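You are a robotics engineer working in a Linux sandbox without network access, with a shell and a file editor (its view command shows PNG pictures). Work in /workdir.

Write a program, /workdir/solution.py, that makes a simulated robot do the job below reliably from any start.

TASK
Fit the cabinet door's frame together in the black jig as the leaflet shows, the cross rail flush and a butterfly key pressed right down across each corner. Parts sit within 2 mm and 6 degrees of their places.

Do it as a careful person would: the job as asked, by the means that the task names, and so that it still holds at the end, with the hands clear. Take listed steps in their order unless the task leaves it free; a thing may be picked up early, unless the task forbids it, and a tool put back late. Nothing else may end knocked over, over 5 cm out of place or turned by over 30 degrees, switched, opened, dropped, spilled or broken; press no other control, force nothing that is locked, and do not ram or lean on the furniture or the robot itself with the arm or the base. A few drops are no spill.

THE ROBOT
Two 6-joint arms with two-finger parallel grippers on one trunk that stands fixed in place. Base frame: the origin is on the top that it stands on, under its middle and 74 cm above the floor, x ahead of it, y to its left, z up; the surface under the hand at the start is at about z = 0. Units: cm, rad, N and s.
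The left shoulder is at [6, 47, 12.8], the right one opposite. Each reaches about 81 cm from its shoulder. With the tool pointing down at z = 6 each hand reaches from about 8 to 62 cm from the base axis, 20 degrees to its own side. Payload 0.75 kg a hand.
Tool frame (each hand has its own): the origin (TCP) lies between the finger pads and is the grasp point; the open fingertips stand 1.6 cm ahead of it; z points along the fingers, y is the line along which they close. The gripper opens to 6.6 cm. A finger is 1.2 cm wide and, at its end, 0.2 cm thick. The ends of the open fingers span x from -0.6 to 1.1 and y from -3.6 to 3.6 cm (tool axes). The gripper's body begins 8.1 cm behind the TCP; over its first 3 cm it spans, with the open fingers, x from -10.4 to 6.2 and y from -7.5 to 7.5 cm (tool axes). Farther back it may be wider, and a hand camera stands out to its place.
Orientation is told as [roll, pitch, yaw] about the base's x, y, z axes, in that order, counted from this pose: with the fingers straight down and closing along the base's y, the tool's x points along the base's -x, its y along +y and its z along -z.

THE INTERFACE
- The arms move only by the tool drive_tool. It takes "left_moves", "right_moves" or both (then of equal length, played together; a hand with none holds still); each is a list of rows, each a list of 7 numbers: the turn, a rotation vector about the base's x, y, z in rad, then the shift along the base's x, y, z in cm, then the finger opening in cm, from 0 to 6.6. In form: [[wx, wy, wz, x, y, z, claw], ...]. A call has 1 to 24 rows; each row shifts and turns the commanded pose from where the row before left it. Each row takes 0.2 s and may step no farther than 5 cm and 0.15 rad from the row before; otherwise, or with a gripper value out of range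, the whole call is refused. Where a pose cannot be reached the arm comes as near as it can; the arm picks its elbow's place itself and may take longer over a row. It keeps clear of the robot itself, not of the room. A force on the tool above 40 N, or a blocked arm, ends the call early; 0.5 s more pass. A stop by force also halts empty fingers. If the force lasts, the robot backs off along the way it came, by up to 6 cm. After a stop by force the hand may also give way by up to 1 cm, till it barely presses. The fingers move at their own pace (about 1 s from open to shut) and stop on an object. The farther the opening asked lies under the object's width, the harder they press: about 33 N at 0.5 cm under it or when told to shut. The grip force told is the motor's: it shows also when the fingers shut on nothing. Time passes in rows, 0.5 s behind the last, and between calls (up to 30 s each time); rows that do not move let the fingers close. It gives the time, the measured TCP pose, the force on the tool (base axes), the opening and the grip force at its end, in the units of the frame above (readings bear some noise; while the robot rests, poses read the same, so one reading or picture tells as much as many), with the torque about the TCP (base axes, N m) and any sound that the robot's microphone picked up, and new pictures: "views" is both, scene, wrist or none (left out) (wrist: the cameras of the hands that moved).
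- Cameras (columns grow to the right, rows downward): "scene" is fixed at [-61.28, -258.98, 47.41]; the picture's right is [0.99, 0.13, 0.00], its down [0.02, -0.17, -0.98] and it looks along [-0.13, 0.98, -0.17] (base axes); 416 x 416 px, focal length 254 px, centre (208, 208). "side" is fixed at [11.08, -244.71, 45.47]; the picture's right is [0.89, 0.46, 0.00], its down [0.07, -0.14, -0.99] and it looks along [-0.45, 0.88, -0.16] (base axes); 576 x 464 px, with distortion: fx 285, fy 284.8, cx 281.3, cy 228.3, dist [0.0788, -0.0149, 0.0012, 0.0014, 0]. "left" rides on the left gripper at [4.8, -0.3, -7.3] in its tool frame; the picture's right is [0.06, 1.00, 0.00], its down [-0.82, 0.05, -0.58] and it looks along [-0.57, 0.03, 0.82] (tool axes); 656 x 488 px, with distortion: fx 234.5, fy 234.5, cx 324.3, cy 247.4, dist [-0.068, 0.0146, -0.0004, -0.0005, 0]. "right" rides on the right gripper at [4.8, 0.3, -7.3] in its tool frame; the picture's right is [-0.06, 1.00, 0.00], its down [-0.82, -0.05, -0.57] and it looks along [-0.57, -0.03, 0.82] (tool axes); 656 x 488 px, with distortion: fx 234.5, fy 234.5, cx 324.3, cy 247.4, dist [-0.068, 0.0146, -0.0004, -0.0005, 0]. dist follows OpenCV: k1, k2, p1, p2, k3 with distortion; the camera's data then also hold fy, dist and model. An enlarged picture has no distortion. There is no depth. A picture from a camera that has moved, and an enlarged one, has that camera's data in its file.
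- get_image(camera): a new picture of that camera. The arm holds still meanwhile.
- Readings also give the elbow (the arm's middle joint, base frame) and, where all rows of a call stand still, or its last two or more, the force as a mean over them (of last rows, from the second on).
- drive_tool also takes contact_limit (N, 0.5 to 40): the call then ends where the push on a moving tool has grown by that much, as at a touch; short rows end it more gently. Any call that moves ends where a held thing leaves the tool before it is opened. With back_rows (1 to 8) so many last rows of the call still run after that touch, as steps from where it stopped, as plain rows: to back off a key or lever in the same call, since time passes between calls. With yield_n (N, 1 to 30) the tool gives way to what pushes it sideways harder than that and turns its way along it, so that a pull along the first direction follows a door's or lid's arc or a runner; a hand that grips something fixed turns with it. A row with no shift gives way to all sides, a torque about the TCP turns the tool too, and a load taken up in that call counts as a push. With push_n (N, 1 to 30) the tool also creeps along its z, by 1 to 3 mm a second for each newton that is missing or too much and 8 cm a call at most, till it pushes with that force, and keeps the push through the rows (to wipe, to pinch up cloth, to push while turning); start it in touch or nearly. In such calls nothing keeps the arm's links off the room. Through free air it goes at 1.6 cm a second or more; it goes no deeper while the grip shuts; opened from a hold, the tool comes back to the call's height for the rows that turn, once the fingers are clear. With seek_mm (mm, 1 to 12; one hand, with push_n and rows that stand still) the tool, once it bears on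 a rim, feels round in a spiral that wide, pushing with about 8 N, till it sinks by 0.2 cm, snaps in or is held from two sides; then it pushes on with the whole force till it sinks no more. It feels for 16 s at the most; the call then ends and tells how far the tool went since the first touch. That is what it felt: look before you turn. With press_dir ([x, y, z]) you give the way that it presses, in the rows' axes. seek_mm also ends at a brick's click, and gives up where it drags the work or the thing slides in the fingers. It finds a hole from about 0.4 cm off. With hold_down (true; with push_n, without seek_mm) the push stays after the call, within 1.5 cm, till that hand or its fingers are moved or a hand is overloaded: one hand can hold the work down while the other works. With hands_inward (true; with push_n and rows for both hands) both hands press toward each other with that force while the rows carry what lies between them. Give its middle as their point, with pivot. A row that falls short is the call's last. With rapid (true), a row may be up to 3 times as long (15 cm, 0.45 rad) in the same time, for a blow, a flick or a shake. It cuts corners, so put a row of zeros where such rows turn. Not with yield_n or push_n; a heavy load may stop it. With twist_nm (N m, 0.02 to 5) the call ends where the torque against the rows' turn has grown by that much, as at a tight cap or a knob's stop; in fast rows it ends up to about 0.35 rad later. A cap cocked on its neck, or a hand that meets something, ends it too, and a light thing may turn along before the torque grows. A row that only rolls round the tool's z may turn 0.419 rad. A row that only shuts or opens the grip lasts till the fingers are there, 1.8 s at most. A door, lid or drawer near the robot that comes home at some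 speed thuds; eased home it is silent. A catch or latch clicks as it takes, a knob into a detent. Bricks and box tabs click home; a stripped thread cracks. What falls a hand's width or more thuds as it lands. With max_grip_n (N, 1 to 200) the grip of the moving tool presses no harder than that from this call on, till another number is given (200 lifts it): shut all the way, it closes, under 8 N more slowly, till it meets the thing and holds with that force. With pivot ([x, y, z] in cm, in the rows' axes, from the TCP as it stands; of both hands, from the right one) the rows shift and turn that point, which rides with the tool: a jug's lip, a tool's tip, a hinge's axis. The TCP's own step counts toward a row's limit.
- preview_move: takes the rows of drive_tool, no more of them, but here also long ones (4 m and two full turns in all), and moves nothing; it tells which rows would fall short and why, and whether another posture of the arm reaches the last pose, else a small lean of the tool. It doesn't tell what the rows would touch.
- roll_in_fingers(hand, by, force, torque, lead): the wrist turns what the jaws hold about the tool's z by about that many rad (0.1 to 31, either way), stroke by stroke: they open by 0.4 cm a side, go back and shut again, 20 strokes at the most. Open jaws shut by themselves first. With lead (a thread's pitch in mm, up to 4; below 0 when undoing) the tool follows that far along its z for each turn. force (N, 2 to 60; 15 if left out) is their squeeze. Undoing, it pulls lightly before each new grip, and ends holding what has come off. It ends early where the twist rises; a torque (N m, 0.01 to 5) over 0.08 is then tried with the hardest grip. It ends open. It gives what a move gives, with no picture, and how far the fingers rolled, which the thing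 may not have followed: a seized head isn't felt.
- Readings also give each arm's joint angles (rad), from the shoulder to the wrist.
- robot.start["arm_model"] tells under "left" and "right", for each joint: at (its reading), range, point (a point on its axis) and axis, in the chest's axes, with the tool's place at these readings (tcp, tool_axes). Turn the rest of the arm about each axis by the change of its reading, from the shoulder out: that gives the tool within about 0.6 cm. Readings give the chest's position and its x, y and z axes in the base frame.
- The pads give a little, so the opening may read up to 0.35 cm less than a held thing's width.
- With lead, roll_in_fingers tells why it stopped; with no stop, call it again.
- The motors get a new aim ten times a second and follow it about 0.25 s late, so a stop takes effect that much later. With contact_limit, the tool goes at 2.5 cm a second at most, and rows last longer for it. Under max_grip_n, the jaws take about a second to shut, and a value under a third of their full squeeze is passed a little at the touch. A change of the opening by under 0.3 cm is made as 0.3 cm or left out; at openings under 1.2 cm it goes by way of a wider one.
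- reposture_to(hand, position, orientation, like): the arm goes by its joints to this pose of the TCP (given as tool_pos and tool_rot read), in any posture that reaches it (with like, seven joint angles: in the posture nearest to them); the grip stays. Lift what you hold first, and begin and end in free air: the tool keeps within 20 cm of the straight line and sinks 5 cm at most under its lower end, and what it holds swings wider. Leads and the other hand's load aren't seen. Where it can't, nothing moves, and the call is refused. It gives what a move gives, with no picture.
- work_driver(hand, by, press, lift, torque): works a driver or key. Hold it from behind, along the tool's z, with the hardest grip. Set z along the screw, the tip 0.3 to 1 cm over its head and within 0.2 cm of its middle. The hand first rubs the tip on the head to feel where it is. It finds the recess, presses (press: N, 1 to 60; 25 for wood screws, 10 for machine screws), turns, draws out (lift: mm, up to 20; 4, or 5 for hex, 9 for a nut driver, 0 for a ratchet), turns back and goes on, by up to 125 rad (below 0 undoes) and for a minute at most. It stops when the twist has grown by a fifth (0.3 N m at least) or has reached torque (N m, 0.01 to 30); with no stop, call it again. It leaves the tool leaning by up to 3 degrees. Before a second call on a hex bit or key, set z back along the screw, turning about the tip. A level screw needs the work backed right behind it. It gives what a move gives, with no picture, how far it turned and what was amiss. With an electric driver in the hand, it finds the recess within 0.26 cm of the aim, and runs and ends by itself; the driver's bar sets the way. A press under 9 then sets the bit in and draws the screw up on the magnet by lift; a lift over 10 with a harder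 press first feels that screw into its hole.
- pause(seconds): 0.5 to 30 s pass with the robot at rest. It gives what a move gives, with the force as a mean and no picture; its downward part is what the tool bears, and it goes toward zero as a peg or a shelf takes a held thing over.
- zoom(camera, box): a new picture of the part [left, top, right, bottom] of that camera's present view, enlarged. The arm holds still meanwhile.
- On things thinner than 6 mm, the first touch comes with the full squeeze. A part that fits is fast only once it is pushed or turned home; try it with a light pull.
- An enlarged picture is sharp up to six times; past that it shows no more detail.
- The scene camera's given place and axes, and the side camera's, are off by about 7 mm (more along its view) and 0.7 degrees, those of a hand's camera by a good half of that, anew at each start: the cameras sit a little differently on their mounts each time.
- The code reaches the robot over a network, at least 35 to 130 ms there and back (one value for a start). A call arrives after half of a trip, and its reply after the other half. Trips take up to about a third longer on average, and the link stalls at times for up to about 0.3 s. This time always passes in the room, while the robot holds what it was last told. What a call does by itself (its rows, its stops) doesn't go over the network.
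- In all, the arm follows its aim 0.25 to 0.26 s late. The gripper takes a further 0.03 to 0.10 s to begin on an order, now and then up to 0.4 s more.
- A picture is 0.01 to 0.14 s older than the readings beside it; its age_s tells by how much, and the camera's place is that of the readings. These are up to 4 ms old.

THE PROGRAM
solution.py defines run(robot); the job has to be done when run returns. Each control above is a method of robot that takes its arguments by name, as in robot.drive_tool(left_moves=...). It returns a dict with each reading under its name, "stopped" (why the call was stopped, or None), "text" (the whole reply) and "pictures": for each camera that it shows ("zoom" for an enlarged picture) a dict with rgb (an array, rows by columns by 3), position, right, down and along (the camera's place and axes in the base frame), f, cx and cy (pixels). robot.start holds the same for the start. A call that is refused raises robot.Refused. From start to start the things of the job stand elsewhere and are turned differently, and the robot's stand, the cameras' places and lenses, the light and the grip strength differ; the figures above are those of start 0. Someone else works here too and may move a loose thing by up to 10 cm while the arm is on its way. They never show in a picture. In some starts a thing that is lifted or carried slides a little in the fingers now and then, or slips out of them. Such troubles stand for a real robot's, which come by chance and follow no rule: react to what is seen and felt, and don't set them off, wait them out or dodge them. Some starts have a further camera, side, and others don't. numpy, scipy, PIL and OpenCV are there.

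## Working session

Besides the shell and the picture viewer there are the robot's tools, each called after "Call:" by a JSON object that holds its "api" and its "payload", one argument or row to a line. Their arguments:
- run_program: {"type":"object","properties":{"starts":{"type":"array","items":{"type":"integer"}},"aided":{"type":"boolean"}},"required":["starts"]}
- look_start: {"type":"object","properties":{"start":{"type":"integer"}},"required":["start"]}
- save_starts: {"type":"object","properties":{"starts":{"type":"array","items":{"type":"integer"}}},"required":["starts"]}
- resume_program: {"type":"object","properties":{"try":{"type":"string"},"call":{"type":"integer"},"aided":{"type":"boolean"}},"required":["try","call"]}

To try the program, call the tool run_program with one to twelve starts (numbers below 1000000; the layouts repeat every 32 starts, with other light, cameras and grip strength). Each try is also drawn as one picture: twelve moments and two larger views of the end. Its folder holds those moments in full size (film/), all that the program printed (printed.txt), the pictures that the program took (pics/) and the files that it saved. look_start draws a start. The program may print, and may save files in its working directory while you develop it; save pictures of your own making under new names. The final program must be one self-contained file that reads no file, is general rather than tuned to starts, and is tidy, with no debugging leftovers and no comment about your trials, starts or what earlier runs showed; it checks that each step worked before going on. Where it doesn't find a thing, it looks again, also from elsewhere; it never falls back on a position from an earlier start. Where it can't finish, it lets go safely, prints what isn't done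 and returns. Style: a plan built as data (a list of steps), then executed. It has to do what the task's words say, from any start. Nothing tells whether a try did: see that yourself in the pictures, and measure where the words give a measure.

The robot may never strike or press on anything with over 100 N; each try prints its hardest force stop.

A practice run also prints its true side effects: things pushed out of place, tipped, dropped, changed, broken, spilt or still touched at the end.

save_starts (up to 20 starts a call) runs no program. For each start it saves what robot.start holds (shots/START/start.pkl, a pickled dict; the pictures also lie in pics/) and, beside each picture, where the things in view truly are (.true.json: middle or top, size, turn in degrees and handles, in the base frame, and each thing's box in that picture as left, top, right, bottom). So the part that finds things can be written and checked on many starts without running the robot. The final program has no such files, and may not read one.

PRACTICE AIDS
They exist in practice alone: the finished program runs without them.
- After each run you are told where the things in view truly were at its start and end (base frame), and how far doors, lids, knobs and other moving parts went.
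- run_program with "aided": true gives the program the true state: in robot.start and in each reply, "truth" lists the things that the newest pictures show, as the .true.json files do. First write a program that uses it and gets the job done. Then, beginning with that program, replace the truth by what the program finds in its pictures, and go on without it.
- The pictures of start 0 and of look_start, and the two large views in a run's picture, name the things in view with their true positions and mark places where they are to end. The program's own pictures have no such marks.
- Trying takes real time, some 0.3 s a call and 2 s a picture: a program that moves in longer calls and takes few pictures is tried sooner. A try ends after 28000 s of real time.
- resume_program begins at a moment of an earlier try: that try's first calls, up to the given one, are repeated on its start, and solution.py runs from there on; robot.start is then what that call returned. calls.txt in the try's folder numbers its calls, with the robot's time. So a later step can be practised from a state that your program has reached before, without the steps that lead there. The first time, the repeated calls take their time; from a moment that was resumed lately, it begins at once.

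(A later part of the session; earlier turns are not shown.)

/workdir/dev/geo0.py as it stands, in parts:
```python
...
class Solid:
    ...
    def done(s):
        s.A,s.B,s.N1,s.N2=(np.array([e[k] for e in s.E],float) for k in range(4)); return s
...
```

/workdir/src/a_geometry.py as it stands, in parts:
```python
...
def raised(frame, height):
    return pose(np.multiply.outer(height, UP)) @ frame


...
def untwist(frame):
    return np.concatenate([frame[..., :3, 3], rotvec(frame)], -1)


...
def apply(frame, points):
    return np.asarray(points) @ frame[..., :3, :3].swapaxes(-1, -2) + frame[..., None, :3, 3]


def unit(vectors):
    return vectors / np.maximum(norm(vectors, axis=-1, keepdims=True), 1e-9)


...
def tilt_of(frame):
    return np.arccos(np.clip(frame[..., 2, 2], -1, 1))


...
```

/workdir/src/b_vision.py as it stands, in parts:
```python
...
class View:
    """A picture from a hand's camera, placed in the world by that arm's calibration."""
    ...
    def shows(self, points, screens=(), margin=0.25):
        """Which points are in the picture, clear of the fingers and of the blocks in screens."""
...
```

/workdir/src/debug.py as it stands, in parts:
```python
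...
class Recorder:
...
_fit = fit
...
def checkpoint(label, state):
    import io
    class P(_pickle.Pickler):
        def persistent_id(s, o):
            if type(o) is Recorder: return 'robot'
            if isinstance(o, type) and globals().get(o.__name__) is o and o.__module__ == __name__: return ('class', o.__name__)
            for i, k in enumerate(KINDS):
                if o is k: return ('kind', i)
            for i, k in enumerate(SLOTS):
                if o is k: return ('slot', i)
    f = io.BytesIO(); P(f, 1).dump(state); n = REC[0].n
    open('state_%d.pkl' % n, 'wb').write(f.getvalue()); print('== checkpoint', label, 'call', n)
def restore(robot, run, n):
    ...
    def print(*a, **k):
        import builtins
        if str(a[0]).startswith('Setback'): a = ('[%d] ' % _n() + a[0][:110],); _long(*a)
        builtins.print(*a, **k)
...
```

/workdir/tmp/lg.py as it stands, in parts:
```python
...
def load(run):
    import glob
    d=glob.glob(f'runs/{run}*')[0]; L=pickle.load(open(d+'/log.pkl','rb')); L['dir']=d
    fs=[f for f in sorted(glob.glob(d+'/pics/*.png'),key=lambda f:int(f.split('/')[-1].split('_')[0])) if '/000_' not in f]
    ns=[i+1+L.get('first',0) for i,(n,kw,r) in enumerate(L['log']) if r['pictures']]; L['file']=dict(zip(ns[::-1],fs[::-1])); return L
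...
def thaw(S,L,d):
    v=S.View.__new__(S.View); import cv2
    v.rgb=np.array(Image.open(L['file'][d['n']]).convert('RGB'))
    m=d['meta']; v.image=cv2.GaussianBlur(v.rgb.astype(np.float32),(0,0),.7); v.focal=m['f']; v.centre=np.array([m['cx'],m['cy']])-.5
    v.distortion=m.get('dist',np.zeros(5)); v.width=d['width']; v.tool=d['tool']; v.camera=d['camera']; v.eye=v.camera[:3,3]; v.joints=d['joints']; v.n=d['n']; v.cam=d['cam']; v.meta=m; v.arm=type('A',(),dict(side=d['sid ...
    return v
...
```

```bash
cd /workdir && grep -v checkpoint runs/037_start2/long.txt | cut -c1-220; echo; grep checkpoint runs/037_start2/long.txt | tr '\n' ';' | sed 's/== checkpoint//g'
```

```text
[73] survey llsscbbbb tall 2 cal [6, 6]
[73] far rail right cost 0.3 lean 0.00 spot 1.3 
  [76] locate R1.00/229 -0.01 0.01 -0.02 0.00
  [82] locate R1.00/225 -0.04 0.02 0.01 0.00
  [90] load w 3.92 R0.90/188 R0.90/187 R0.90/187 -0.185 -0.035 -0.009 -0.001 0.004 0.000
  [92] load w 3.92 R0.90/188 R0.90/188 R0.90/188 -0.004 0.010 0.007 -0.001 0.001 -0.000
  [92] gauge J1.00/21 0.038 0.097 -0.012 0.000 0.000 0.002
  [103] settle True n 9 wig 0 0.4,-0.1,13.7 -0.1,0.7,12.4 -0.1,0.6,9.9 -0.2,0.6,7.6 -0.1,-0.9,5.3 0.0,-0.8,4.7 -0.8,-0.9,1.6 -0.6,-1.1,-0.2 -7 -1 1 F -1 -0 5
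  [109] confirm far rail True R0.95/693 R0.94/693 -0.03 -0.02 0.02 -0.017 0.004 -0.002
[109] near rail right cost 0.3 lean 0.00 spot 1.3 
  [112] locate R1.00/229 0.08 0.33 0.13 0.00
  [116] locate R1.00/221 -0.02 0.02 -0.01 -0.00
  [127] load w 3.92 R0.97/187 R0.98/187 R0.98/187 -0.245 -0.046 0.113 -0.005 0.004 0.004
  [131] load w 3.92 R0.97/188 R0.97/187 R0.97/187 -0.041 -0.056 -0.162 -0.006 -0.021 0.008
  [131] gauge J0.00/0 0.000 0.000 0.000 0.000 0.000 0.000
  [144] settle True n 11 wig 2 -0.2,-0.5,13.1 -0.4,-0.2,11.9 1.1,0.5,10.1 0.4,-0.1,9.3 0.2,-0.2,6.8 0.1,-0.1,6.6 -0.0,-0.2,5.9* -2.4,-0.6,1.5* -7 8 -0 F -0 2 3
  [150] confirm near rail True R0.96/734 R0.96/734 0.12 -0.04 0.06 0.011 -0.001 -0.000
[150] left side right cost 0.0 lean 0.00 spot 0.0 
  [152] locate S1.00/209 -0.01 0.10 0.05 0.00
  [158] locate S1.00/198 -0.03 -0.03 -0.03 0.00
  [167] load w 3.89 S0.98/157 S0.98/157 S0.98/157 -0.059 0.046 0.011 0.000 0.010 0.000
  [169] load w 3.89 S0.79/159 S0.77/159 S0.77/159 -0.002 0.014 -0.345 -0.001 -0.007 -0.001
  [169] gauge J0.90/68 0.130 -0.031 -0.018 -0.001 0.001 0.001
  [184] settle True n 13 wig 0 -0.0,0.3,13.2 -0.1,0.4,12.0 -0.0,0.2,9.0 0.5,0.7,6.6 -0.5,-0.2,3.4 -0.4,-0.5,1.9 -0.4,-0.4,0.9 -0.3,-0.4,0.8 13 3 1 F -4 -4 4
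  [190] confirm left side True S0.87/472 S0.87/470 -0.02 -0.06 -0.04 -0.018 -0.009 0.005
[190] right side right cost 0.0 lean 0.00 spot 0.0 
  [192] locate S1.00/209 0.14 0.02 0.03 0.00
  [197] locate S0.99/199 0.02 -0.00 -0.02 0.00
  [206] load w 3.89 S0.98/155 S0.98/155 S0.98/155 0.016 0.057 -0.042 0.000 0.004 -0.001
  [209] load w 3.89 S0.57/156 S0.89/156 S0.89/156 -0.001 -0.026 -0.250 -0.001 -0.003 0.002
  [209] gauge J0.98/54 0.061 0.014 -0.017 0.000 0.000 0.003
  [223] settle True n 12 wig 0 1.8,0.3,14.1 0.5,0.0,13.1 0.5,0.7,11.2 0.8,1.0,8.8 0.2,0.2,7.3 -0.0,0.3,5.1 0.0,0.4,3.3 -0.1,0.5,1.1 31 6 2 F 2 2 6
  [230] confirm right side True S0.91/405 S0.91/405 -0.12 -0.07 -0.02 -0.004 0.010 -0.001
[230] cross rail left cost 1.0 lean 0.00 spot 0.0 RELAY
  [234] locate C0.88/294 -0.06 0.06 -0.00 -0.00
  [240] locate C0.92/273 0.06 0.02 -0.02 0.00
  [248] load w 2.48 C0.73/187 C0.86/185 C0.86/185 0.258 0.072 0.115 -0.004 -0.017 0.001
  [251] load w 2.48 C0.89/185 C0.89/185 C0.89/185 -0.003 -0.004 -0.009 0.005 0.002 0.004
  [262] settle True n 9 wig 0 -0.9,1.8,18.6 0.3,-0.8,14.4 -0.1,0.5,10.4 -0.3,1.8,5.5 -0.1,-0.4,5.0 0.4,-2.3,4.7 0.4,-0.3,3.7 0.1,0.4,1.5 -2 -3 -3 F 0 -1 4
[264] cross rail right cost 0.0 lean 0.00 spot 0.0 
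  [271] locate C0.87/284 -0.03 0.02 0.12 -0.01
  [276] locate C0.83/262 -0.09 0.01 -0.05 0.00
  [285] load w 2.48 C0.73/173 C0.83/172 C0.83/172 0.188 0.032 0.027 0.000 -0.024 0.003
  [287] load w 2.48 C0.90/173 C0.90/174 C0.90/174 0.005 -0.002 0.010 0.001 -0.003 -0.003
  [287] gauge J0.72/111 R1.00/85 R1.00/3 -0.015 0.081 0.022 0.000 0.000 -0.005
  [303] settle True n 14 wig 3 1.5,0.3,14.8 1.5,0.4,13.8 0.3,-1.0,11.2* 0.2,-0.6,9.5 1.2,-1.0,6.5* 1.1,-0.6,5.1 0.6,0.5,2.5* 0.5,0.7,0.6 16 3 4 F 2 1 5
  [310] confirm cross rail True C0.79/576 C0.78/578 0.05 -0.08 0.01 -0.026 0.005 -0.009
[310] far left key right cost 0.0 lean 0.00 spot 0.0 
  [312] locate K0.99/122 0.24 0.15 -0.04 0.00
  [318] locate K0.98/122 -0.00 0.02 -0.04 -0.00
  [326] load w 2.89 K0.95/73 K0.95/74 K0.95/73 -0.040 0.007 0.048 -0.005 0.000 0.008
  [329] load w 2.89 K0.97/74 K0.97/74 K0.97/74 -0.005 0.027 0.046 -0.005 0.001 -0.002
  [329] gauge J0.77/52 R1.00/182 S1.00/152 0.058 0.047 0.054 0.000 0.000 -0.013
  [344] settle True n 13 wig 1 -0.6,-0.7,12.9 -0.5,-0.6,12.8 -0.5,-0.4,12.6 1.1,-0.9,12.4 -0.1,-0.3,11.5 -0.4,0.7,9.0 -0.3,0.3,8.5 0.3,0.2,5.1* 0 7 1 F 1 0 5
  [362] confirm far left key unseen
  [366] confirm far left key True K0.93/166 K0.93/166 0.05 -0.08 -0.05 -0.020 -0.011 -0.006
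[366] near left key right cost 0.0 lean 0.00 spot 0.0 
  [369] locate K0.99/122 0.28 0.08 0.01 0.02
  [375] locate K0.96/122 -0.00 0.05 -0.04 0.00
  [383] load w 2.89 K0.44/75 K0.95/86 K0.94/86 0.008 -0.272 0.028 0.000 0.003 0.009
  [387] load w 2.89 K0.99/86 K0.99/86 K0.99/86 -0.004 0.002 0.011 -0.002 0.003 0.002
  [387] gauge J0.74/61 R0.96/155 S0.97/160 -0.023 0.057 0.070 0.000 0.000 -0.006
  [398] settle True n 9 wig 0 -1.6,0.2,16.9 -0.3,-0.3,16.0 -0.1,-0.6,14.3 0.1,-0.2,12.1 -0.0,-0.5,10.0 1.0,-0.7,7.5 0.8,-0.3,6.0 0.5,-0.2,4.1 5 -0 1 F 1 2 5
  [417] confirm far left key unseen
  [417] confirm near left key True K0.87/164 K0.87/164 0.04 0.05 -0.07 -0.010 -0.002 0.007
[417] far right key right cost 0.2 lean 0.15 spot 0.0 
  [419] locate K0.98/122 0.25 0.31 0.01 0.03
  [425] locate K0.98/122 0.04 -0.04 -0.04 -0.00
  [434] load w 2.89 K0.95/74 K0.97/74 K0.95/74 -0.040 -0.041 -0.152 -0.001 0.003 0.008
  [438] load w 2.89 K0.80/75 K0.80/75 K0.81/75 -0.008 0.028 0.051 -0.003 0.000 0.002
  [438] gauge J0.83/134 R1.00/130 S1.00/136 0.051 0.025 -0.035 0.000 0.000 -0.016
  [448] settle True n 8 wig 0 -1.7,0.8,17.6 -0.5,0.2,15.5 -0.2,-0.1,14.0 0.6,-0.4,11.0 0.2,-0.1,10.2 -0.1,0.8,9.2 -0.6,0.7,5.3 -0.5,0.9,3.8 -1 3 -0 F 4 -0 5
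  [468] confirm far left key unseen
  [468] confirm far right key unseen
  [472] confirm far right key True K0.86/171 K0.86/171 0.01 0.01 -0.07 -0.006 0.009 -0.014
[472] near right key right cost 1.8 lean 0.45 spot 0.0 
  [475] locate K0.76/70 0.45 0.14 -0.23 -0.01
  [481] locate K0.87/70 -0.01 0.01 0.10 0.03
  [489] load w 2.89 K0.98/44 K0.95/44 K0.98/44 0.027 0.076 0.525 -0.026 -0.000 -0.005
  [492] load w 2.89 K0.89/44 K0.91/44 K0.86/44 0.001 -0.048 0.046 -0.025 -0.001 0.000
  [492] gauge J0.93/59 R0.89/84 S0.89/88 0.015 0.172 -0.013 0.000 0.000 -0.032
  [510] STOPPED stopped in row 9 (right hand): the force on the tool passed its limit at 44 N (the readings are from after the stop); the commanded pose is now the measured one
[510] Setback in 'fit the near right key': the right arm was stopped (stopped in row 9 (right hand): the force on th
  [513] STOPPED stopped in row 9 (right hand): the held thing left the tool; the commanded pose is now the measured one
[513] Setback in 'free the hands': the right arm was stopped (stopped in row 9 (right hand): the held thing left the
[561] Setback in 'look over the table': the right arm was stopped (None)
[607] Setback in 'look over the table': the right arm was stopped (None)
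[653] Setback in 'look over the table': the right arm was stopped (None)
[701] Setback in 'look over the table': the right arm was stopped (None)

 far rail 73; gauge 92; near rail 109; gauge 131; left side 150; gauge 169; right side 190; gauge 209; cross rail 230; gauge 287; far left key 310; gauge 329; near left key 366; gauge 387; far right key 417; gauge 438; near right key 472; gauge 492; setback 510; setback 513; search 556; setback 561; search 604; setback 607; search 650; setback 653; search 696; setback 701; setback 704;
```

```bash
cd /workdir && cat tmp/cl.py tmp/lg.py tmp/ov.py tmp/tr.py tmp/jl.py; python tmp/cl.py 037_start2 489 514 | cut -c1-200; python tmp/ov.py 037_start2 472 493 0.6 3
```

```text
"""cl.py RUN a b: call list"""
import sys; sys.path[:0]=['tmp']
from lg import *
L=load(sys.argv[1]); a,b=int(sys.argv[2]),int(sys.argv[3])
for i,(n,kw,r) in enumerate(L['log']):
    k=i+1+L.get('first',0)
    if a<=k<=b:
        sd='left' if 'left_moves' in kw or kw.get('hand')=='left' or kw.get('camera')=='left' else 'right'
        if n=='drive_tool':
            m=np.array(kw[sd+'_moves']); print(k,sd[0],len(m),'d',m[:,3:6].sum(0).round(2),'p',np.round(r[sd+'_tool_pos'],2),'r',np.round(np.array(r[sd+'_tool_rot'])*1000).astype(int),'F',np.round(r[sd+'_contact_force'],1),'w',r[sd+'_grip_width'],r['stopped'] or '',{x:y for x,y in kw.items() if 'moves' not in x} or '')
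        else: print(k,n)
import pickle,sys,numpy as np
sys.path.insert(0,'.')
from PIL import Image
np.set_printoptions(precision=3,suppress=True,linewidth=200)
def load(run):
    import glob
    d=glob.glob(f'runs/{run}*')[0]; L=pickle.load(open(d+'/log.pkl','rb')); L['dir']=d
    fs=[f for f in sorted(glob.glob(d+'/pics/*.png'),key=lambda f:int(f.split('/')[-1].split('_')[0])) if '/000_' not in f]
    ns=[i+1+L.get('first',0) for i,(n,kw,r) in enumerate(L['log']) if r['pictures']]; L['file']=dict(zip(ns[::-1],fs[::-1])); return L
def mont(ims,cols,out,sc=1):
    w=int(max(i.shape[1] for i in ims)*sc); h=int(max(i.shape[0] for i in ims)*sc)
    W=Image.new('RGB',(w*cols,h*((len(ims)+cols-1)//cols)))
    for k,i in enumerate(ims):
        I=Image.fromarray(i); W.paste(I.resize((int(I.width*sc),int(I.height*sc)),Image.LANCZOS),((k%cols)*w,(k//cols)*h))
    W.save(out)
def thaw(S,L,d):
    v=S.View.__new__(S.View); import cv2
    v.rgb=np.array(Image.open(L['file'][d['n']]).convert('RGB'))
    m=d['meta']; v.image=cv2.GaussianBlur(v.rgb.astype(np.float32),(0,0),.7); v.focal=m['f']; v.centre=np.array([m['cx'],m['cy']])-.5
    v.distortion=m.get('dist',np.zeros(5)); v.width=d['width']; v.tool=d['tool']; v.camera=d['camera']; v.eye=v.camera[:3,3]; v.joints=d['joints']; v.n=d['n']; v.cam=d['cam']; v.meta=m; v.arm=type('A',(),dict(side=d['side']))
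    return v
def truths(L):
    th={}
    for r in [L['start']]+[r for _,_,r in L['log']]:
        t=r.get('truth')
        if not t: continue
        for x in (t['things'] if isinstance(t,dict) and 'things' in t else t): th[(x['name'],tuple(x['centre']))]=x
    return list(th.values())
def draw(S,v,shape,frame,screens=(),im=None,col=(0,255,0)):
    import cv2
    im=v.rgb.copy() if im is None else im
    p,a,f,_=shape.edges_from(S.apply(S.inv(frame),v.eye)[0]); P=S.apply(frame,p[f]); P=P[v.shows(P,screens)]
    for u in v.project(P): cv2.circle(im,tuple(np.round(u*16).astype(int)),12,col,-1,cv2.LINE_AA,4)
    return im
"""ov.py RUN first_call last_call [scale] [cols]: pictures with fits drawn"""
import sys; sys.path[:0]=['tmp']
from lg import *; import solution as S, cv2
L=load(sys.argv[1]); a,b=int(sys.argv[2]),int(sys.argv[3]); sc=float(sys.argv[4]) if len(sys.argv)>4 else 1; cols=int(sys.argv[5]) if len(sys.argv)>5 else 3
F={}
for n in L['notes']:
    if n[0]=='fit':
        for d in n[3]:
            if a<=d['n']<=b: F.setdefault(d['n'],[d,{}])[1][n[1],tuple((n[7][:2,3]/4).round())]=n
ims=[]
for k in sorted(L['file']):
    if not a<=k<=b: continue
    if k not in F: im=np.array(Image.open(L['file'][k]).convert('RGB')); txt=''
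    else:
        d,fs=F[k]; v=thaw(S,L,d); im=v.rgb.copy(); txt=''
        for (name,_),n in fs.items():
            sh=getattr(S,name); sh=getattr(sh,'shape',sh)
            im=draw(S,v,sh,n[7],n[6],im,(0,255,0) if n[8]>.65 else (255,0,0)); txt+=' %s%.2f'%(name[0],n[8])
        for sd in (1,-1):
            for u in v.project(S.apply(v.tool,S.finger_corners(v.width,sd)[:4])): cv2.circle(im,tuple(u.round().astype(int)),1,(255,0,255),-1)
    im=cv2.resize(im,None,fx=656/max(im.shape[1],im.shape[0]*656/488),fy=656/max(im.shape[1],im.shape[0]*656/488),interpolation=cv2.INTER_AREA)
    cv2.putText(im,str(k)+txt,(5,22),0,.7,(255,255,0),2); ims.append(im)
mont(ims,min(cols,len(ims)),'tmp/a.png',sc)
"""tr.py RUN [word]: changes of the true state"""
import sys; sys.path[:0]=['tmp']
from lg import *
L=load(sys.argv[1]); w=sys.argv[2] if len(sys.argv)>2 else ''; seen=set()
for i,r in enumerate([L['start']]+[r for _,_,r in L['log']]):
    t=r.get('truth')
    if not t: continue
    for x in (t['things'] if isinstance(t,dict) else t):
        k=(x['name'],tuple(x['centre']))
        if k not in seen and w in x['name'] and ('maple' in x['name'] or 'walnut' in x['name']) and 'guide' not in x['name']:
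            seen.add(k); print(i+L.get('first',0),{a:b for a,b in x.items() if a not in ('box','boxes','box_px','size')} if len(sys.argv)>3 else (x['name'],x['centre'],[v for a,v in x.items() if 'turn' in a or 'yaw' in a or 'tilt' in a]))
"""jl.py RUN a b side: joints"""
import sys; sys.path[:0]=['tmp']
from lg import *
L=load(sys.argv[1]); a,b=int(sys.argv[2]),int(sys.argv[3]); sd=sys.argv[4]
for i,(n,kw,r) in enumerate(L['log']):
    k=i+1+L.get('first',0)
    if a<=k<=b and n=='drive_tool' and sd+'_moves' in kw:
        m=np.array(kw[sd+'_moves']); print(k,len(m),'t %.1f'%r['time'],'d',m.sum(0)[:6].round(3),'q',np.round(np.array(r[sd+'_joint angles'])*1000).astype(int),'z',r[sd+'_tool_pos'][2])
489 zoom
490 r 16 d [11.73 20.99 -0.34] p [ 29.39 -34.78   7.77] r [ 68 466 753] F [-6.2 -3.1 -0.6] w 2.89  
491 get_image
492 zoom
493 r 2 d [-0.76 -0.33 -0.92] p [ 29.02 -34.82   7.14] r [ 72 496 733] F [0.5 0.4 3.1] w 2.89  
494 r 2 d [ 0.   -0.03 -0.8 ] p [ 28.98 -34.86   6.31] r [ 66 499 723] F [ 1.  -0.5  2.3] w 2.89  
495 r 2 d [-0.12  0.06 -0.39] p [ 28.98 -34.84   5.92] r [ 66 503 723] F [1.3 0.  2.8] w 2.89  
496 r 2 d [-0.09 -0.06 -0.32] p [ 28.83 -34.92   5.56] r [ 68 505 724] F [1.8 0.2 3.2] w 2.89  
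497 r 2 d [0.2  0.14 0.  ] p [ 28.79 -34.87   5.45] r [ 70 506 722] F [-3.  -2.   1.7] w 2.89  
498 r 2 d [0.2  0.07 0.  ] p [ 28.95 -34.79   5.34] r [ 66 496 720] F [-0.6 -1.4  0. ] w 2.89  
499 r 2 d [ 0.04 -0.01 -0.25] p [ 28.98 -34.78   5.32] r [ 66 494 720] F [-3.7 -2.3  4.8] w 2.89  
500 r 2 d [-0.14 -0.09 -0.25] p [ 28.97 -34.79   5.29] r [ 65 494 720] F [1.  1.5 9.8] w 2.89  
501 r 11 d [-0.15 -0.11 -0.15] p [ 28.99 -34.84   4.91] r [ 57 499 716] F [-0.3  0.6  4.9] w 2.89  
502 r 2 d [ 0.02 -0.02 -0.25] p [ 28.99 -34.84   4.9 ] r [ 57 499 716] F [2.7 2.1 8.9] w 2.89  
503 r 11 d [-0.15 -0.06 -0.15] p [ 28.98 -34.83   4.88] r [ 56 499 711] F [ 1.3  0.5 13.2] w 2.89  
504 r 11 d [-0.13 -0.05 -0.14] p [ 28.93 -34.89   4.9 ] r [ 56 504 712] F [ 3.8  1.9 15.2] w 2.89  
505 r 11 d [-0.1  -0.02 -0.14] p [ 28.9  -34.92   4.89] r [ 63 510 717] F [ 0.9  0.8 18.8] w 2.89  
506 r 11 d [-0.13  0.02 -0.14] p [ 28.91 -34.93   4.89] r [ 70 508 723] F [ 2.2 -0.2 21.1] w 2.89  
507 r 11 d [-0.09  0.06 -0.14] p [ 28.79 -34.99   4.87] r [ 66 515 718] F [ 5.4  2.2 23. ] w 2.89  
508 r 11 d [ 0.1   0.05 -0.15] p [ 28.75 -35.     4.86] r [ 66 519 726] F [-1.2 -1.2 26. ] w 2.89  
509 r 11 d [ 0.09 -0.04 -0.15] p [ 28.75 -34.99   4.85] r [ 58 517 719] F [-0.1 -1.1 31.9] w 2.89  
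510 r 11 d [ 0.08 -0.07 -0.15] p [ 28.66 -35.1    4.97] r [  0 524 604] F [1.  0.2 4. ] w 2.92 stopped in row 9 (right hand): the force on the tool passed its limit at 44 N (the readings are from afte
511 reposture_to
512 r 3 d [ 0.52 -0.01  1.92] p [ 28.72 -35.07   6.9 ] r [ 14 529 628] F [ 0.9  0.9 -7.3] w 2.92  
513 r 24 d [ -7.67 -19.84   0.06] p [ 28.44 -40.5    7.54] r [ 26 532 241] F [-0.6 -1.4  1.7] w 0.0 stopped in row 9 (right hand): the held thing left the tool; the commanded pose is now the measured 
514 reposture_to
```

View /workdir/tmp/a.png

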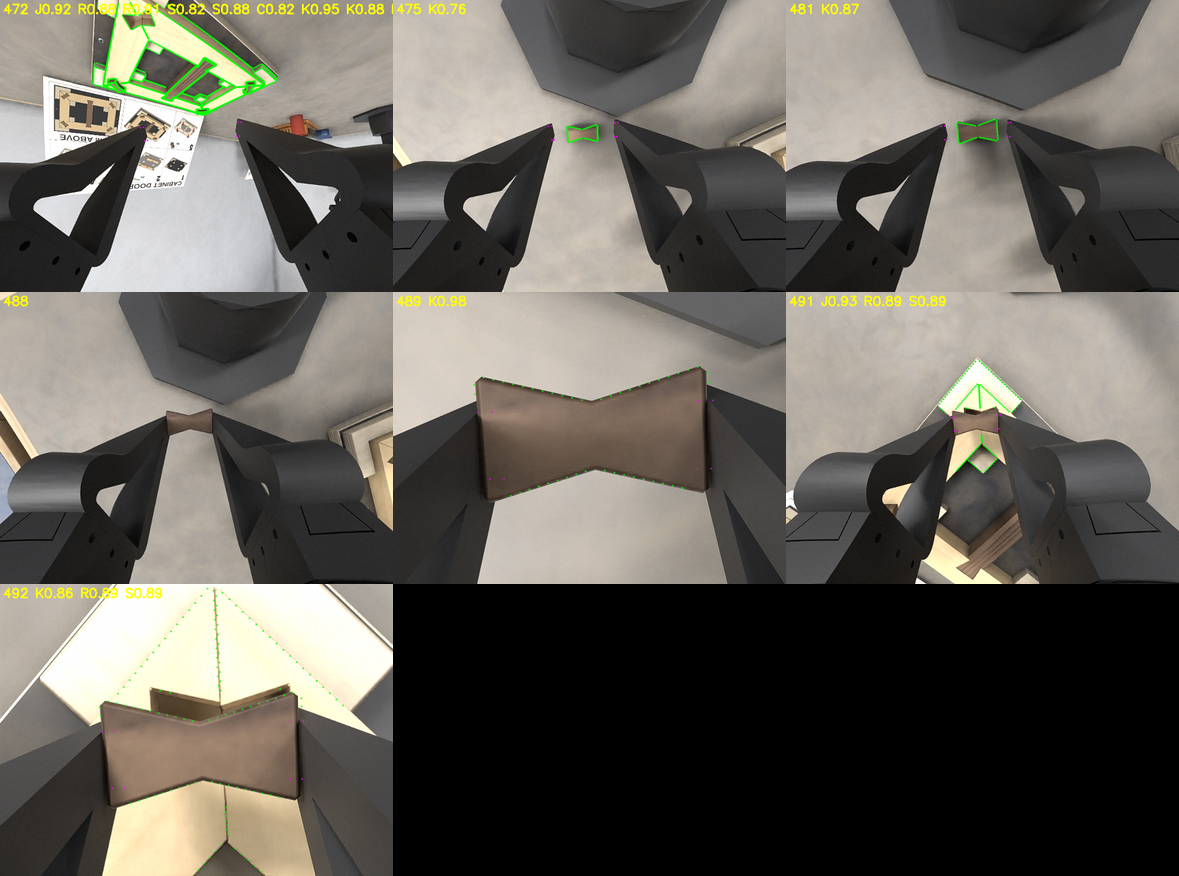

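```bash
cd /workdir && python tmp/tr.py 037_start2 key 1 | tail -8; python tmp/tr.py 037_start2 side 1 | tail -4
```

```text
508 {'name': 'walnut butterfly key', 'centre': [28.6, -35.8, 3.6], 'yaw': 135.0, 'tilt': 4, 'foot_top_z': [2.6, 4.7]}
511 {'name': 'walnut butterfly key', 'centre': [28.6, -35.8, 3.9], 'yaw': 132.0, 'tilt': 5, 'foot_top_z': [2.7, 5.0]}
511 {'name': 'walnut butterfly key', 'centre': [43.3, -35.8, 3.2], 'yaw': 45.0, 'tilt': 4, 'foot_top_z': [2.1, 4.3]}
512 {'name': 'walnut butterfly key', 'centre': [28.7, -35.8, 5.6], 'yaw': 133.0, 'tilt': 5, 'foot_top_z': [4.5, 6.8]}
512 {'name': 'walnut butterfly key', 'centre': [43.3, -35.8, 3.3], 'yaw': 45.0, 'tilt': 8, 'foot_top_z': [2.1, 4.5]}
513 {'name': 'walnut butterfly key', 'centre': [29.0, -36.4, 4.4], 'yaw': 139.0, 'tilt': 39, 'foot_top_z': [2.6, 6.2]}
513 {'name': 'walnut butterfly key', 'centre': [43.2, -36.1, 4.1], 'yaw': 45.0, 'tilt': 17, 'foot_top_z': [2.7, 5.6]}
522 {'name': 'walnut butterfly key', 'centre': [43.3, -14.1, 3.2], 'yaw': 135.0, 'tilt': 0, 'foot_top_z': [2.2, 4.2]}
511 {'name': 'short maple side', 'centre': [35.9, -36.0, 2.6], 'yaw': 0.0, 'tilt': 2, 'foot_top_z': [1.5, 3.6]}
512 {'name': 'short maple side', 'centre': [36.1, -14.0, 2.4], 'yaw': 180.0, 'tilt': 0, 'foot_top_z': [1.5, 3.3]}
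512 {'name': 'short maple side', 'centre': [35.9, -36.0, 3.5], 'yaw': 0.0, 'tilt': 7, 'foot_top_z': [1.5, 5.6]}
513 {'name': 'short maple side', 'centre': [36.0, -36.1, 2.7], 'yaw': 0.0, 'tilt': 8, 'foot_top_z': [1.5, 3.8]}
```

```bash
cd /workdir && python tmp/tr.py 037_start0 cross 1 | sed "s/{'name': 'walnut cross rail', //" | sed -n '4,60p' | cut -c1-110; python tmp/cl.py 037_start0 268 289 | cut -c1-120
```

```text
259 'centre': [36.1, -5.1, 7.0], 'yaw': 180.0, 'tilt': 0, 'foot_top_z': [6.1, 7.9]}
261 'centre': [35.8, -5.1, 6.1], 'yaw': 179.0, 'tilt': 1, 'foot_top_z': [5.0, 7.1]}
262 'centre': [36.0, -5.1, 5.8], 'yaw': 179.0, 'tilt': 1, 'foot_top_z': [4.8, 6.8]}
263 'centre': [36.0, -4.7, 5.3], 'yaw': 179.0, 'tilt': 1, 'foot_top_z': [4.3, 6.3]}
264 'centre': [36.0, -4.9, 5.3], 'yaw': 179.0, 'tilt': 0, 'foot_top_z': [4.4, 6.2]}
265 'centre': [35.9, -4.7, 4.7], 'yaw': 179.0, 'tilt': 1, 'foot_top_z': [3.7, 5.7]}
266 'centre': [36.0, -5.1, 4.6], 'yaw': 179.0, 'tilt': 1, 'foot_top_z': [3.7, 5.6]}
267 'centre': [36.0, -5.0, 4.6], 'yaw': 179.0, 'tilt': 1, 'foot_top_z': [3.7, 5.6]}
268 'centre': [36.0, -4.9, 4.4], 'yaw': 179.0, 'tilt': 1, 'foot_top_z': [3.5, 5.4]}
269 'centre': [36.0, -5.1, 4.5], 'yaw': 179.0, 'tilt': 1, 'foot_top_z': [3.5, 5.4]}
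270 'centre': [36.1, -4.9, 4.3], 'yaw': 180.0, 'tilt': 1, 'foot_top_z': [3.4, 5.3]}
271 'centre': [36.1, -5.0, 4.3], 'yaw': 180.0, 'tilt': 1, 'foot_top_z': [3.4, 5.3]}
272 'centre': [35.9, -4.8, 4.0], 'yaw': 180.0, 'tilt': 1, 'foot_top_z': [3.1, 5.0]}
273 'centre': [36.3, -5.0, 4.2], 'yaw': 180.0, 'tilt': 2, 'foot_top_z': [3.1, 5.2]}
274 'centre': [36.0, -4.9, 4.1], 'yaw': 179.0, 'tilt': 1, 'foot_top_z': [3.1, 5.0]}
275 'centre': [36.1, -4.8, 4.1], 'yaw': -179.0, 'tilt': 2, 'foot_top_z': [3.0, 5.2]}
276 'centre': [36.0, -4.8, 3.7], 'yaw': -180.0, 'tilt': 2, 'foot_top_z': [2.7, 4.8]}
277 'centre': [36.0, -4.9, 3.7], 'yaw': 180.0, 'tilt': 2, 'foot_top_z': [2.7, 4.8]}
278 'centre': [36.0, -5.0, 3.7], 'yaw': -180.0, 'tilt': 2, 'foot_top_z': [2.6, 4.8]}
279 'centre': [36.0, -4.7, 3.6], 'yaw': -179.0, 'tilt': 2, 'foot_top_z': [2.5, 4.7]}
281 'centre': [35.9, -5.0, 3.8], 'yaw': -177.0, 'tilt': 3, 'foot_top_z': [2.6, 4.9]}
282 'centre': [36.1, -4.2, 3.3], 'yaw': -179.0, 'tilt': 1, 'foot_top_z': [2.4, 4.3]}
283 'centre': [36.0, -4.8, 3.3], 'yaw': -178.0, 'tilt': 2, 'foot_top_z': [2.3, 4.3]}
285 'centre': [35.9, -4.9, 3.2], 'yaw': -180.0, 'tilt': 3, 'foot_top_z': [2.1, 4.4]}
286 'centre': [35.9, -4.8, 3.2], 'yaw': -179.0, 'tilt': 3, 'foot_top_z': [2.1, 4.4]}
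287 'centre': [35.9, -5.0, 3.2], 'yaw': -180.0, 'tilt': 3, 'foot_top_z': [2.0, 4.4]}
288 'centre': [36.0, -4.9, 5.9], 'yaw': -179.0, 'tilt': 4, 'foot_top_z': [4.6, 7.1]}
289 'centre': [36.1, -4.9, 6.7], 'yaw': -179.0, 'tilt': 4, 'foot_top_z': [5.3, 8.1]}
291 'centre': [36.0, -5.0, 6.2], 'yaw': -180.0, 'tilt': 2, 'foot_top_z': [5.0, 7.4]}
292 'centre': [36.0, -5.0, 5.6], 'yaw': -180.0, 'tilt': 2, 'foot_top_z': [4.4, 6.7]}
293 'centre': [36.1, -4.8, 4.8], 'yaw': 180.0, 'tilt': 2, 'foot_top_z': [3.6, 5.9]}
294 'centre': [36.2, -5.0, 4.8], 'yaw': 180.0, 'tilt': 2, 'foot_top_z': [3.6, 6.0]}
295 'centre': [36.1, -5.0, 4.8], 'yaw': 180.0, 'tilt': 2, 'foot_top_z': [3.6, 5.9]}
297 'centre': [36.2, -4.9, 4.8], 'yaw': -180.0, 'tilt': 2, 'foot_top_z': [3.6, 6.0]}
298 'centre': [36.2, -5.1, 4.9], 'yaw': -180.0, 'tilt': 2, 'foot_top_z': [3.7, 6.1]}
299 'centre': [36.0, -4.9, 4.5], 'yaw': -180.0, 'tilt': 2, 'foot_top_z': [3.4, 5.7]}
301 'centre': [36.3, -4.9, 4.5], 'yaw': -180.0, 'tilt': 3, 'foot_top_z': [3.3, 5.7]}
302 'centre': [36.0, -4.7, 4.3], 'yaw': -180.0, 'tilt': 2, 'foot_top_z': [3.2, 5.4]}
303 'centre': [36.2, -5.1, 4.2], 'yaw': 180.0, 'tilt': 1, 'foot_top_z': [3.2, 5.1]}
304 'centre': [36.0, -4.8, 4.1], 'yaw': 180.0, 'tilt': 1, 'foot_top_z': [3.2, 5.1]}
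305 'centre': [36.1, -5.0, 4.2], 'yaw': 180.0, 'tilt': 1, 'foot_top_z': [3.3, 5.2]}
306 'centre': [36.0, -4.7, 4.0], 'yaw': 179.0, 'tilt': 1, 'foot_top_z': [2.9, 5.0]}
307 'centre': [36.1, -5.1, 3.7], 'yaw': 180.0, 'tilt': 1, 'foot_top_z': [2.7, 4.7]}
308 'centre': [36.0, -5.1, 3.6], 'yaw': 180.0, 'tilt': 1, 'foot_top_z': [2.6, 4.6]}
309 'centre': [36.0, -5.0, 3.4], 'yaw': -180.0, 'tilt': 1, 'foot_top_z': [2.3, 4.4]}
310 'centre': [36.0, -4.9, 3.4], 'yaw': -179.0, 'tilt': 1, 'foot_top_z': [2.4, 4.5]}
311 'centre': [36.1, -4.8, 3.4], 'yaw': -179.0, 'tilt': 1, 'foot_top_z': [2.4, 4.4]}
312 'centre': [36.0, -5.1, 3.3], 'yaw': -179.0, 'tilt': 1, 'foot_top_z': [2.4, 4.2]}
315 'centre': [36.0, -4.9, 3.3], 'yaw': -180.0, 'tilt': 0, 'foot_top_z': [2.4, 4.2]}
316 'centre': [36.0, -4.8, 3.2], 'yaw': -179.0, 'tilt': 2, 'foot_top_z': [2.1, 4.3]}
317 'centre': [36.0, -4.7, 5.7], 'yaw': -179.0, 'tilt': 2, 'foot_top_z': [4.6, 6.8]}
318 'centre': [36.1, -4.9, 7.0], 'yaw': -179.0, 'tilt': 1, 'foot_top_z': [5.9, 8.1]}
320 'centre': [35.9, -4.7, 5.6], 'yaw': 180.0, 'tilt': 1, 'foot_top_z': [4.6, 6.6]}
321 'centre': [36.0, -5.0, 5.3], 'yaw': 179.0, 'tilt': 1, 'foot_top_z': [4.4, 6.2]}
322 'centre': [36.0, -5.0, 5.0], 'yaw': 179.0, 'tilt': 1, 'foot_top_z': [4.1, 6.0]}
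323 'centre': [35.9, -4.9, 4.6], 'yaw': 179.0, 'tilt': 1, 'foot_top_z': [3.7, 5.6]}
324 'centre': [36.0, -5.0, 4.7], 'yaw': 179.0, 'tilt': 1, 'foot_top_z': [3.7, 5.6]}
268 l 2 d [-0.01  0.07 -0.  ] p [34.42 -3.97  5.62] r [ -28 -223  113] F [  8.  -16.9  -1.7] w 2.48  
269 l 2 d [ 0.11 -0.22 -0.24] p [34.49 -4.12  5.64] r [ -36 -227  115] F [ 3.4 -7.6 -2.1] w 2.48  
270 l 2 d [-0.06  0.23 -0.26] p [34.48 -3.99  5.49] r [ -33 -227  117] F [  5.4 -12.3   0.1] w 2.48  
271 l 2 d [ 0.01 -0.09 -0.25] p [34.52 -4.06  5.49] r [ -36 -228  119] F [ 3.6 -8.6 -1. ] w 2.48  
272 l 11 d [-0.11  0.2  -0.15] p [34.36 -3.85  5.17] r [ -26 -225  115] F [ 1.2 -2.4 -1.7] w 2.48  
273 l 11 d [ 0.23 -0.27 -0.15] p [34.7  -4.09  5.26] r [ -42 -241  120] F [ 2.1 -4.6  0.7] w 2.48  
274 l 11 d [-0.21  0.16 -0.14] p [34.45 -3.93  5.22] r [ -33 -229  110] F [ 1.8 -2.3 -0.1] w 2.48  
275 l 11 d [ 0.03 -0.07 -0.15] p [34.55 -3.91  5.19] r [ -37 -225  126] F [-1.7  4.7 -0.7] w 2.48  
276 l 11 d [-0.25 -0.02 -0.14] p [34.49 -3.94  4.86] r [ -42 -213  124] F [  5.6 -11.    0.6] w 2.48  
277 l 11 d [-0.04 -0.25 -0.14] p [34.42 -4.02  4.91] r [ -42 -213  110] F [-3.5  9.7 -1.6] w 2.48  
278 l 11 d [ 0.08  0.18 -0.16] p [34.48 -4.13  4.82] r [ -49 -220  121] F [ 3.3 -8.4  0.9] w 2.48  
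279 l 11 d [ 0.07  0.14 -0.16] p [34.45 -3.75  4.71] r [ -31 -225  122] F [-5.9 11.2 -1.5] w 2.48  
280 l 11 d [ 0.1  -0.23 -0.14] p [34.63 -4.13  4.74] r [ -51 -225  119] F [-1.9  4.6 -1.1] w 2.54  
281 l 11 d [-0.29  0.25 -0.14] p [34.47 -4.17  4.86] r [ -49 -224  124] F [ 3.  -7.6  1.1] w 2.51  
282 l 11 d [ 0.13  0.3  -0.16] p [34.65 -3.39  4.48] r [ -17 -222  115] F [-1.4  4.7  1.1] w 2.48  
283 l 11 d [-0.29 -0.8  -0.09] p [34.71 -3.97  4.42] r [ -52 -206  121] F [ 2.4 -3.9  4. ] w 2.51  
284 l 11 d [-0.34  0.08 -0.13] p [34.66 -3.95  4.45] r [ -55 -190  126] F [ 3.5 -3.1  1.5] w 2.48  
285 l 11 d [-0.25  0.01 -0.13] p [34.65 -3.94  4.38] r [ -58 -183  120] F [-2.4 10.9 -2.2] w 2.48  
286 l 11 d [-0.09 -0.1   0.01] p [34.52 -3.93  4.37] r [ -54 -178  110] F [-0.6  7.4  0.2] w 2.48  
287 l 11 d [ 0.11  0.05 -0.01] p [34.53 -4.09  4.31] r [ -59 -189  119] F [-2.1  8.  -0.6] w 2.48  
288 l 4 d [1.06 0.15 4.6 ] p [34.57 -3.99  6.95] r [ -63 -191  119] F [ 0.8 -1.7 -6.1] w 2.48  
289 l 5 d [-0.23  0.03 -1.01] p [34.59 -4.04  7.7 ] r [ -19 -218  111] F [-7.  16.6 -3. ] w 2.48  
```

```bash
cd /workdir && cat > tmp/k1.py <<'EOF'
"""k1.py RUN...: held-part estimates against the truth"""
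import sys; sys.path[:0]=['tmp']
from lg import *; import solution as S
NM={'KEY':'key','RAIL':'long maple','SIDE':'short maple','CROSS':'cross'}
def true_at(L,n,name,near):
    for k in (n,n-1,n-2):
        t=L['log'][k-1-L.get('first',0)][2].get('truth') or []
        t=[x for x in (t['things'] if isinstance(t,dict) else t) if NM[name] in x['name']]
        if t: return min(t,key=lambda x:np.linalg.norm(np.array(x['centre'])-near))
if __name__=='__main__':
  for run in sys.argv[2:]:
    L=load(run); done=set()
    for n in L['notes']:
        if n[1]==sys.argv[1] and n[4]==getattr(S,n[1]).slack and n[3][0]['n'] not in done:
            d=n[3][0]; done.add(d['n']); v=thaw(S,L,d); K=getattr(S,n[1])
            r=L['log'][d['n']-1-L.get('first',0)][2]; t=true_at(L,d['n'],n[1],np.array(r[d['side']+'_tool_pos']))
            out=[]
            for m in (0.25,-0.1):
                S.View.shows.__defaults__=((),m)
                fs=[S._fit(K.shape,n[2],[v],K.slack,(0.12,0.1,0.07))]+[S._fit(K.shape,S.raised(n[2],-w),[v],K.slack,(0.5,0.3,0.2,0.1,0.07)) for w in (0,.5)]
                fs[0].score+=.04; f=max(fs,key=lambda f:f.score)
                out.append('z %+.2f tilt %.1f s %.2f/%d'%(S.apply(f.frame,(0,0,K.shape.height/2))[0,2]+1.5-t['centre'][2],np.degrees(S.tilt_of(f.frame)),f.score,f.count)+' '+str(S.untwist(S.inv(n[2])@f.frame)[:3].round(2)))
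            s=S.unit(S.apply(S.inv(n[2]),v.eye)[0]-(0,0,2))
            print(run[-6:],d['n'],'sight %.0f'%np.degrees(np.arccos(s[2])),'prior %+.2f'%(S.apply(n[2],(0,0,K.shape.height/2))[0,2]+1.5-t['centre'][2]),'tt',t.get('tilt'),' | '.join(out))
EOF
python tmp/k1.py KEY 037_start1 037_start2
```

```text
Traceback (most recent call last):
  File "/workdir/tmp/k1.py", line 16, in <module>
    r=L['log'][d['n']-1-L.get('first',0)][2]; t=true_at(L,d['n'],n[1],np.array(r[d['side']+'_tool_pos']))
                                                                               ~^^^^^^^^^^^^^^^^^^^^^^^
KeyError: 'right_tool_pos'
```

```bash
cd /workdir && cat tmp/jl2.py; sed -i "s/r=L\['log'\]\[d\['n'\]-1-L.get('first',0)\]\[2\]; t=true_at(L,d\['n'\],n\[1\],np.array(r\[d\['side'\]+'_tool_pos'\]))/t=true_at(L,d['n'],n[1],np.array(d['meta']['position']))/" tmp/k1.py && python tmp/k1.py KEY 037_start1 037_start2
```

```text
"""all drive calls of a resumed run: raw lag of j2, j3 with direction"""
import sys; sys.path[:0]=['tmp']
from lg import *; import solution as S
L=load(sys.argv[1]); a=int(sys.argv[2])
class R: pass
st=S.restore(R(),sys.argv[3],a); B=st[0] if isinstance(st,tuple) else st
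D={'left':[],'right':[]}
for arm in B.arms: arm.cmd=arm.chain(arm.aim)[0]
for i,(n,kw,r) in enumerate(L['log']):
    k=i+1+L.get('first',0)
    if n!='drive_tool': continue
    arm=B.arms['right_moves' in kw]; q0=arm.joints; aims=[arm.aim]
    for m in kw[arm.side+'_moves']:
        c=arm.cmd.copy(); c[:3,:3]=S.pose(turn=m[:3])[:3,:3]@c[:3,:3]; c[:3,3]+=m[3:6]; arm.cmd=c
        aims.append(arm.joints_for(c,aims[-1]))
    arm.aim=aims[-1]; arm.read(r); T,J=arm.chain(arm.joints)
    w=np.r_[r[arm.side+'_contact_force'],np.array(r[arm.side+'_torque'])*100]
    tau=J.T@w/100
    D[arm.side].append((k,len(aims)-1,arm.joints,arm.aim-arm.joints,arm.joints-q0,aims[-1]-aims[max(0,len(aims)-4)],tau,J[2],r[arm.side+'_grip_width'],T[2,3]))
pickle.dump(D,open('tmp/lag.pkl','wb'))
for d in D['left']:
    if 290<=d[0]<=324 or d[0]<=90: print(d[0],'n%2d'%d[1],'r %.0f z %.1f'%(-d[7][1],d[9]),'lag',(d[3][1:3]*1e3).round(),'moved',(d[4][1:3]*1e3).round(),'last',(d[5][1:3]*1e3).round(),'tau',d[6][1:3].round(2),'w',d[8])
for sd in D:
    lag=np.array([d[3] for d in D[sd]]); tau=np.array([d[6] for d in D[sd]]); n=np.array([d[1] for d in D[sd]])
    m=(n[1:]==2)&(n[:-1]==2)
    dl,dt=np.diff(lag,axis=0)[m],np.diff(tau,axis=0)[m]
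    print(sd,'K',[(np.round(dl[:,j]@dt[:,j]/(dl[:,j]@dl[:,j]),1),np.round(np.corrcoef(dl[:,j],dt[:,j])[0,1],2)) for j in range(6)])
start1 459 sight 1 prior -0.12 tt 0 z +0.27 tilt 0.9 s 0.99/43 [-0.03 -0.03  0.39] | z -0.21 tilt 1.2 s 0.80/70 [-0.02 -0.06 -0.09]
start1 463 sight 1 prior +0.43 tt 1 z +0.40 tilt 0.9 s 1.02/43 [-0.01 -0.05 -0.03] | z +0.11 tilt 0.3 s 1.04/70 [-0.02 -0.04 -0.32]
start1 524 sight 1 prior +0.01 tt 0 z +0.34 tilt 1.0 s 0.99/43 [-0.04 -0.01  0.33] | z +0.01 tilt 3.5 s 0.98/70 [-0.04 -0.1   0.  ]
start1 527 sight 1 prior +0.46 tt 1 z +0.47 tilt 1.0 s 0.99/43 [-0.01 -0.03  0.01] | z +0.12 tilt 1.4 s 1.04/70 [-0.02 -0.04 -0.34]
start1 577 sight 30 prior -0.10 tt 0 z -0.10 tilt 1.0 s 0.95/76 [ 0.04 -0.08  0.  ] | z -0.09 tilt 1.0 s 0.89/122 [ 0.03 -0.08  0.01]
start1 580 sight 31 prior -0.10 tt 2 z -0.04 tilt 1.9 s 0.96/78 [ 0.   -0.02  0.06] | z -0.06 tilt 1.9 s 0.96/122 [-0.   -0.01  0.04]
start1 635 sight 20 prior -0.15 tt 0 z -0.02 tilt 0.5 s 1.00/50 [-0.04  0.3   0.14] | z -0.27 tilt 3.3 s 0.96/70 [-0.05  0.12 -0.12]
start1 641 sight 19 prior +0.02 tt 1 z -0.01 tilt 0.6 s 1.04/59 [-0.01  0.01 -0.03] | z -0.04 tilt 0.3 s 0.99/91 [-0.    0.01 -0.06]
start2 326 sight 31 prior -0.10 tt 0 z -0.05 tilt 0.3 s 0.99/73 [-0.04  0.01  0.05] | z -0.06 tilt 0.5 s 0.99/122 [-0.04  0.01  0.04]
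start2 329 sight 31 prior -0.07 tt 0 z -0.03 tilt 0.3 s 1.01/74 [-0.    0.03  0.05] | z -0.10 tilt 0.3 s 0.90/122 [-0.01 -0.   -0.03]
start2 383 sight 31 prior +0.05 tt 0 z +0.08 tilt 0.9 s 0.95/86 [ 0.01 -0.27  0.03] | z +0.03 tilt 0.8 s 0.93/122 [ 0.01 -0.26 -0.02]
start2 387 sight 30 prior +0.02 tt 1 z +0.03 tilt 0.2 s 1.03/86 [-0.    0.    0.01] | z -0.00 tilt 0.3 s 1.02/122 [-0.    0.01 -0.03]
start2 434 sight 40 prior +0.09 tt 0 z -0.06 tilt 0.6 s 0.99/74 [-0.04 -0.04 -0.15] | z -0.07 tilt 0.6 s 0.94/122 [-0.04 -0.04 -0.16]
start2 438 sight 40 prior -0.08 tt 1 z -0.03 tilt 0.5 s 0.84/75 [-0.01  0.03  0.05] | z -0.10 tilt 0.6 s 0.73/122 [ 0.   -0.01 -0.02]
start2 489 sight 4 prior -0.18 tt 1 z +0.34 tilt 1.7 s 1.02/44 [0.03 0.08 0.53] | z -0.21 tilt 2.7 s 0.81/70 [-0.02 -0.   -0.03]
start2 492 sight 3 prior +0.35 tt 1 z +0.40 tilt 1.6 s 0.93/44 [ 0.   -0.05  0.05] | z -0.15 tilt 0.5 s 0.86/70 [-0.04 -0.01 -0.5 ]
```

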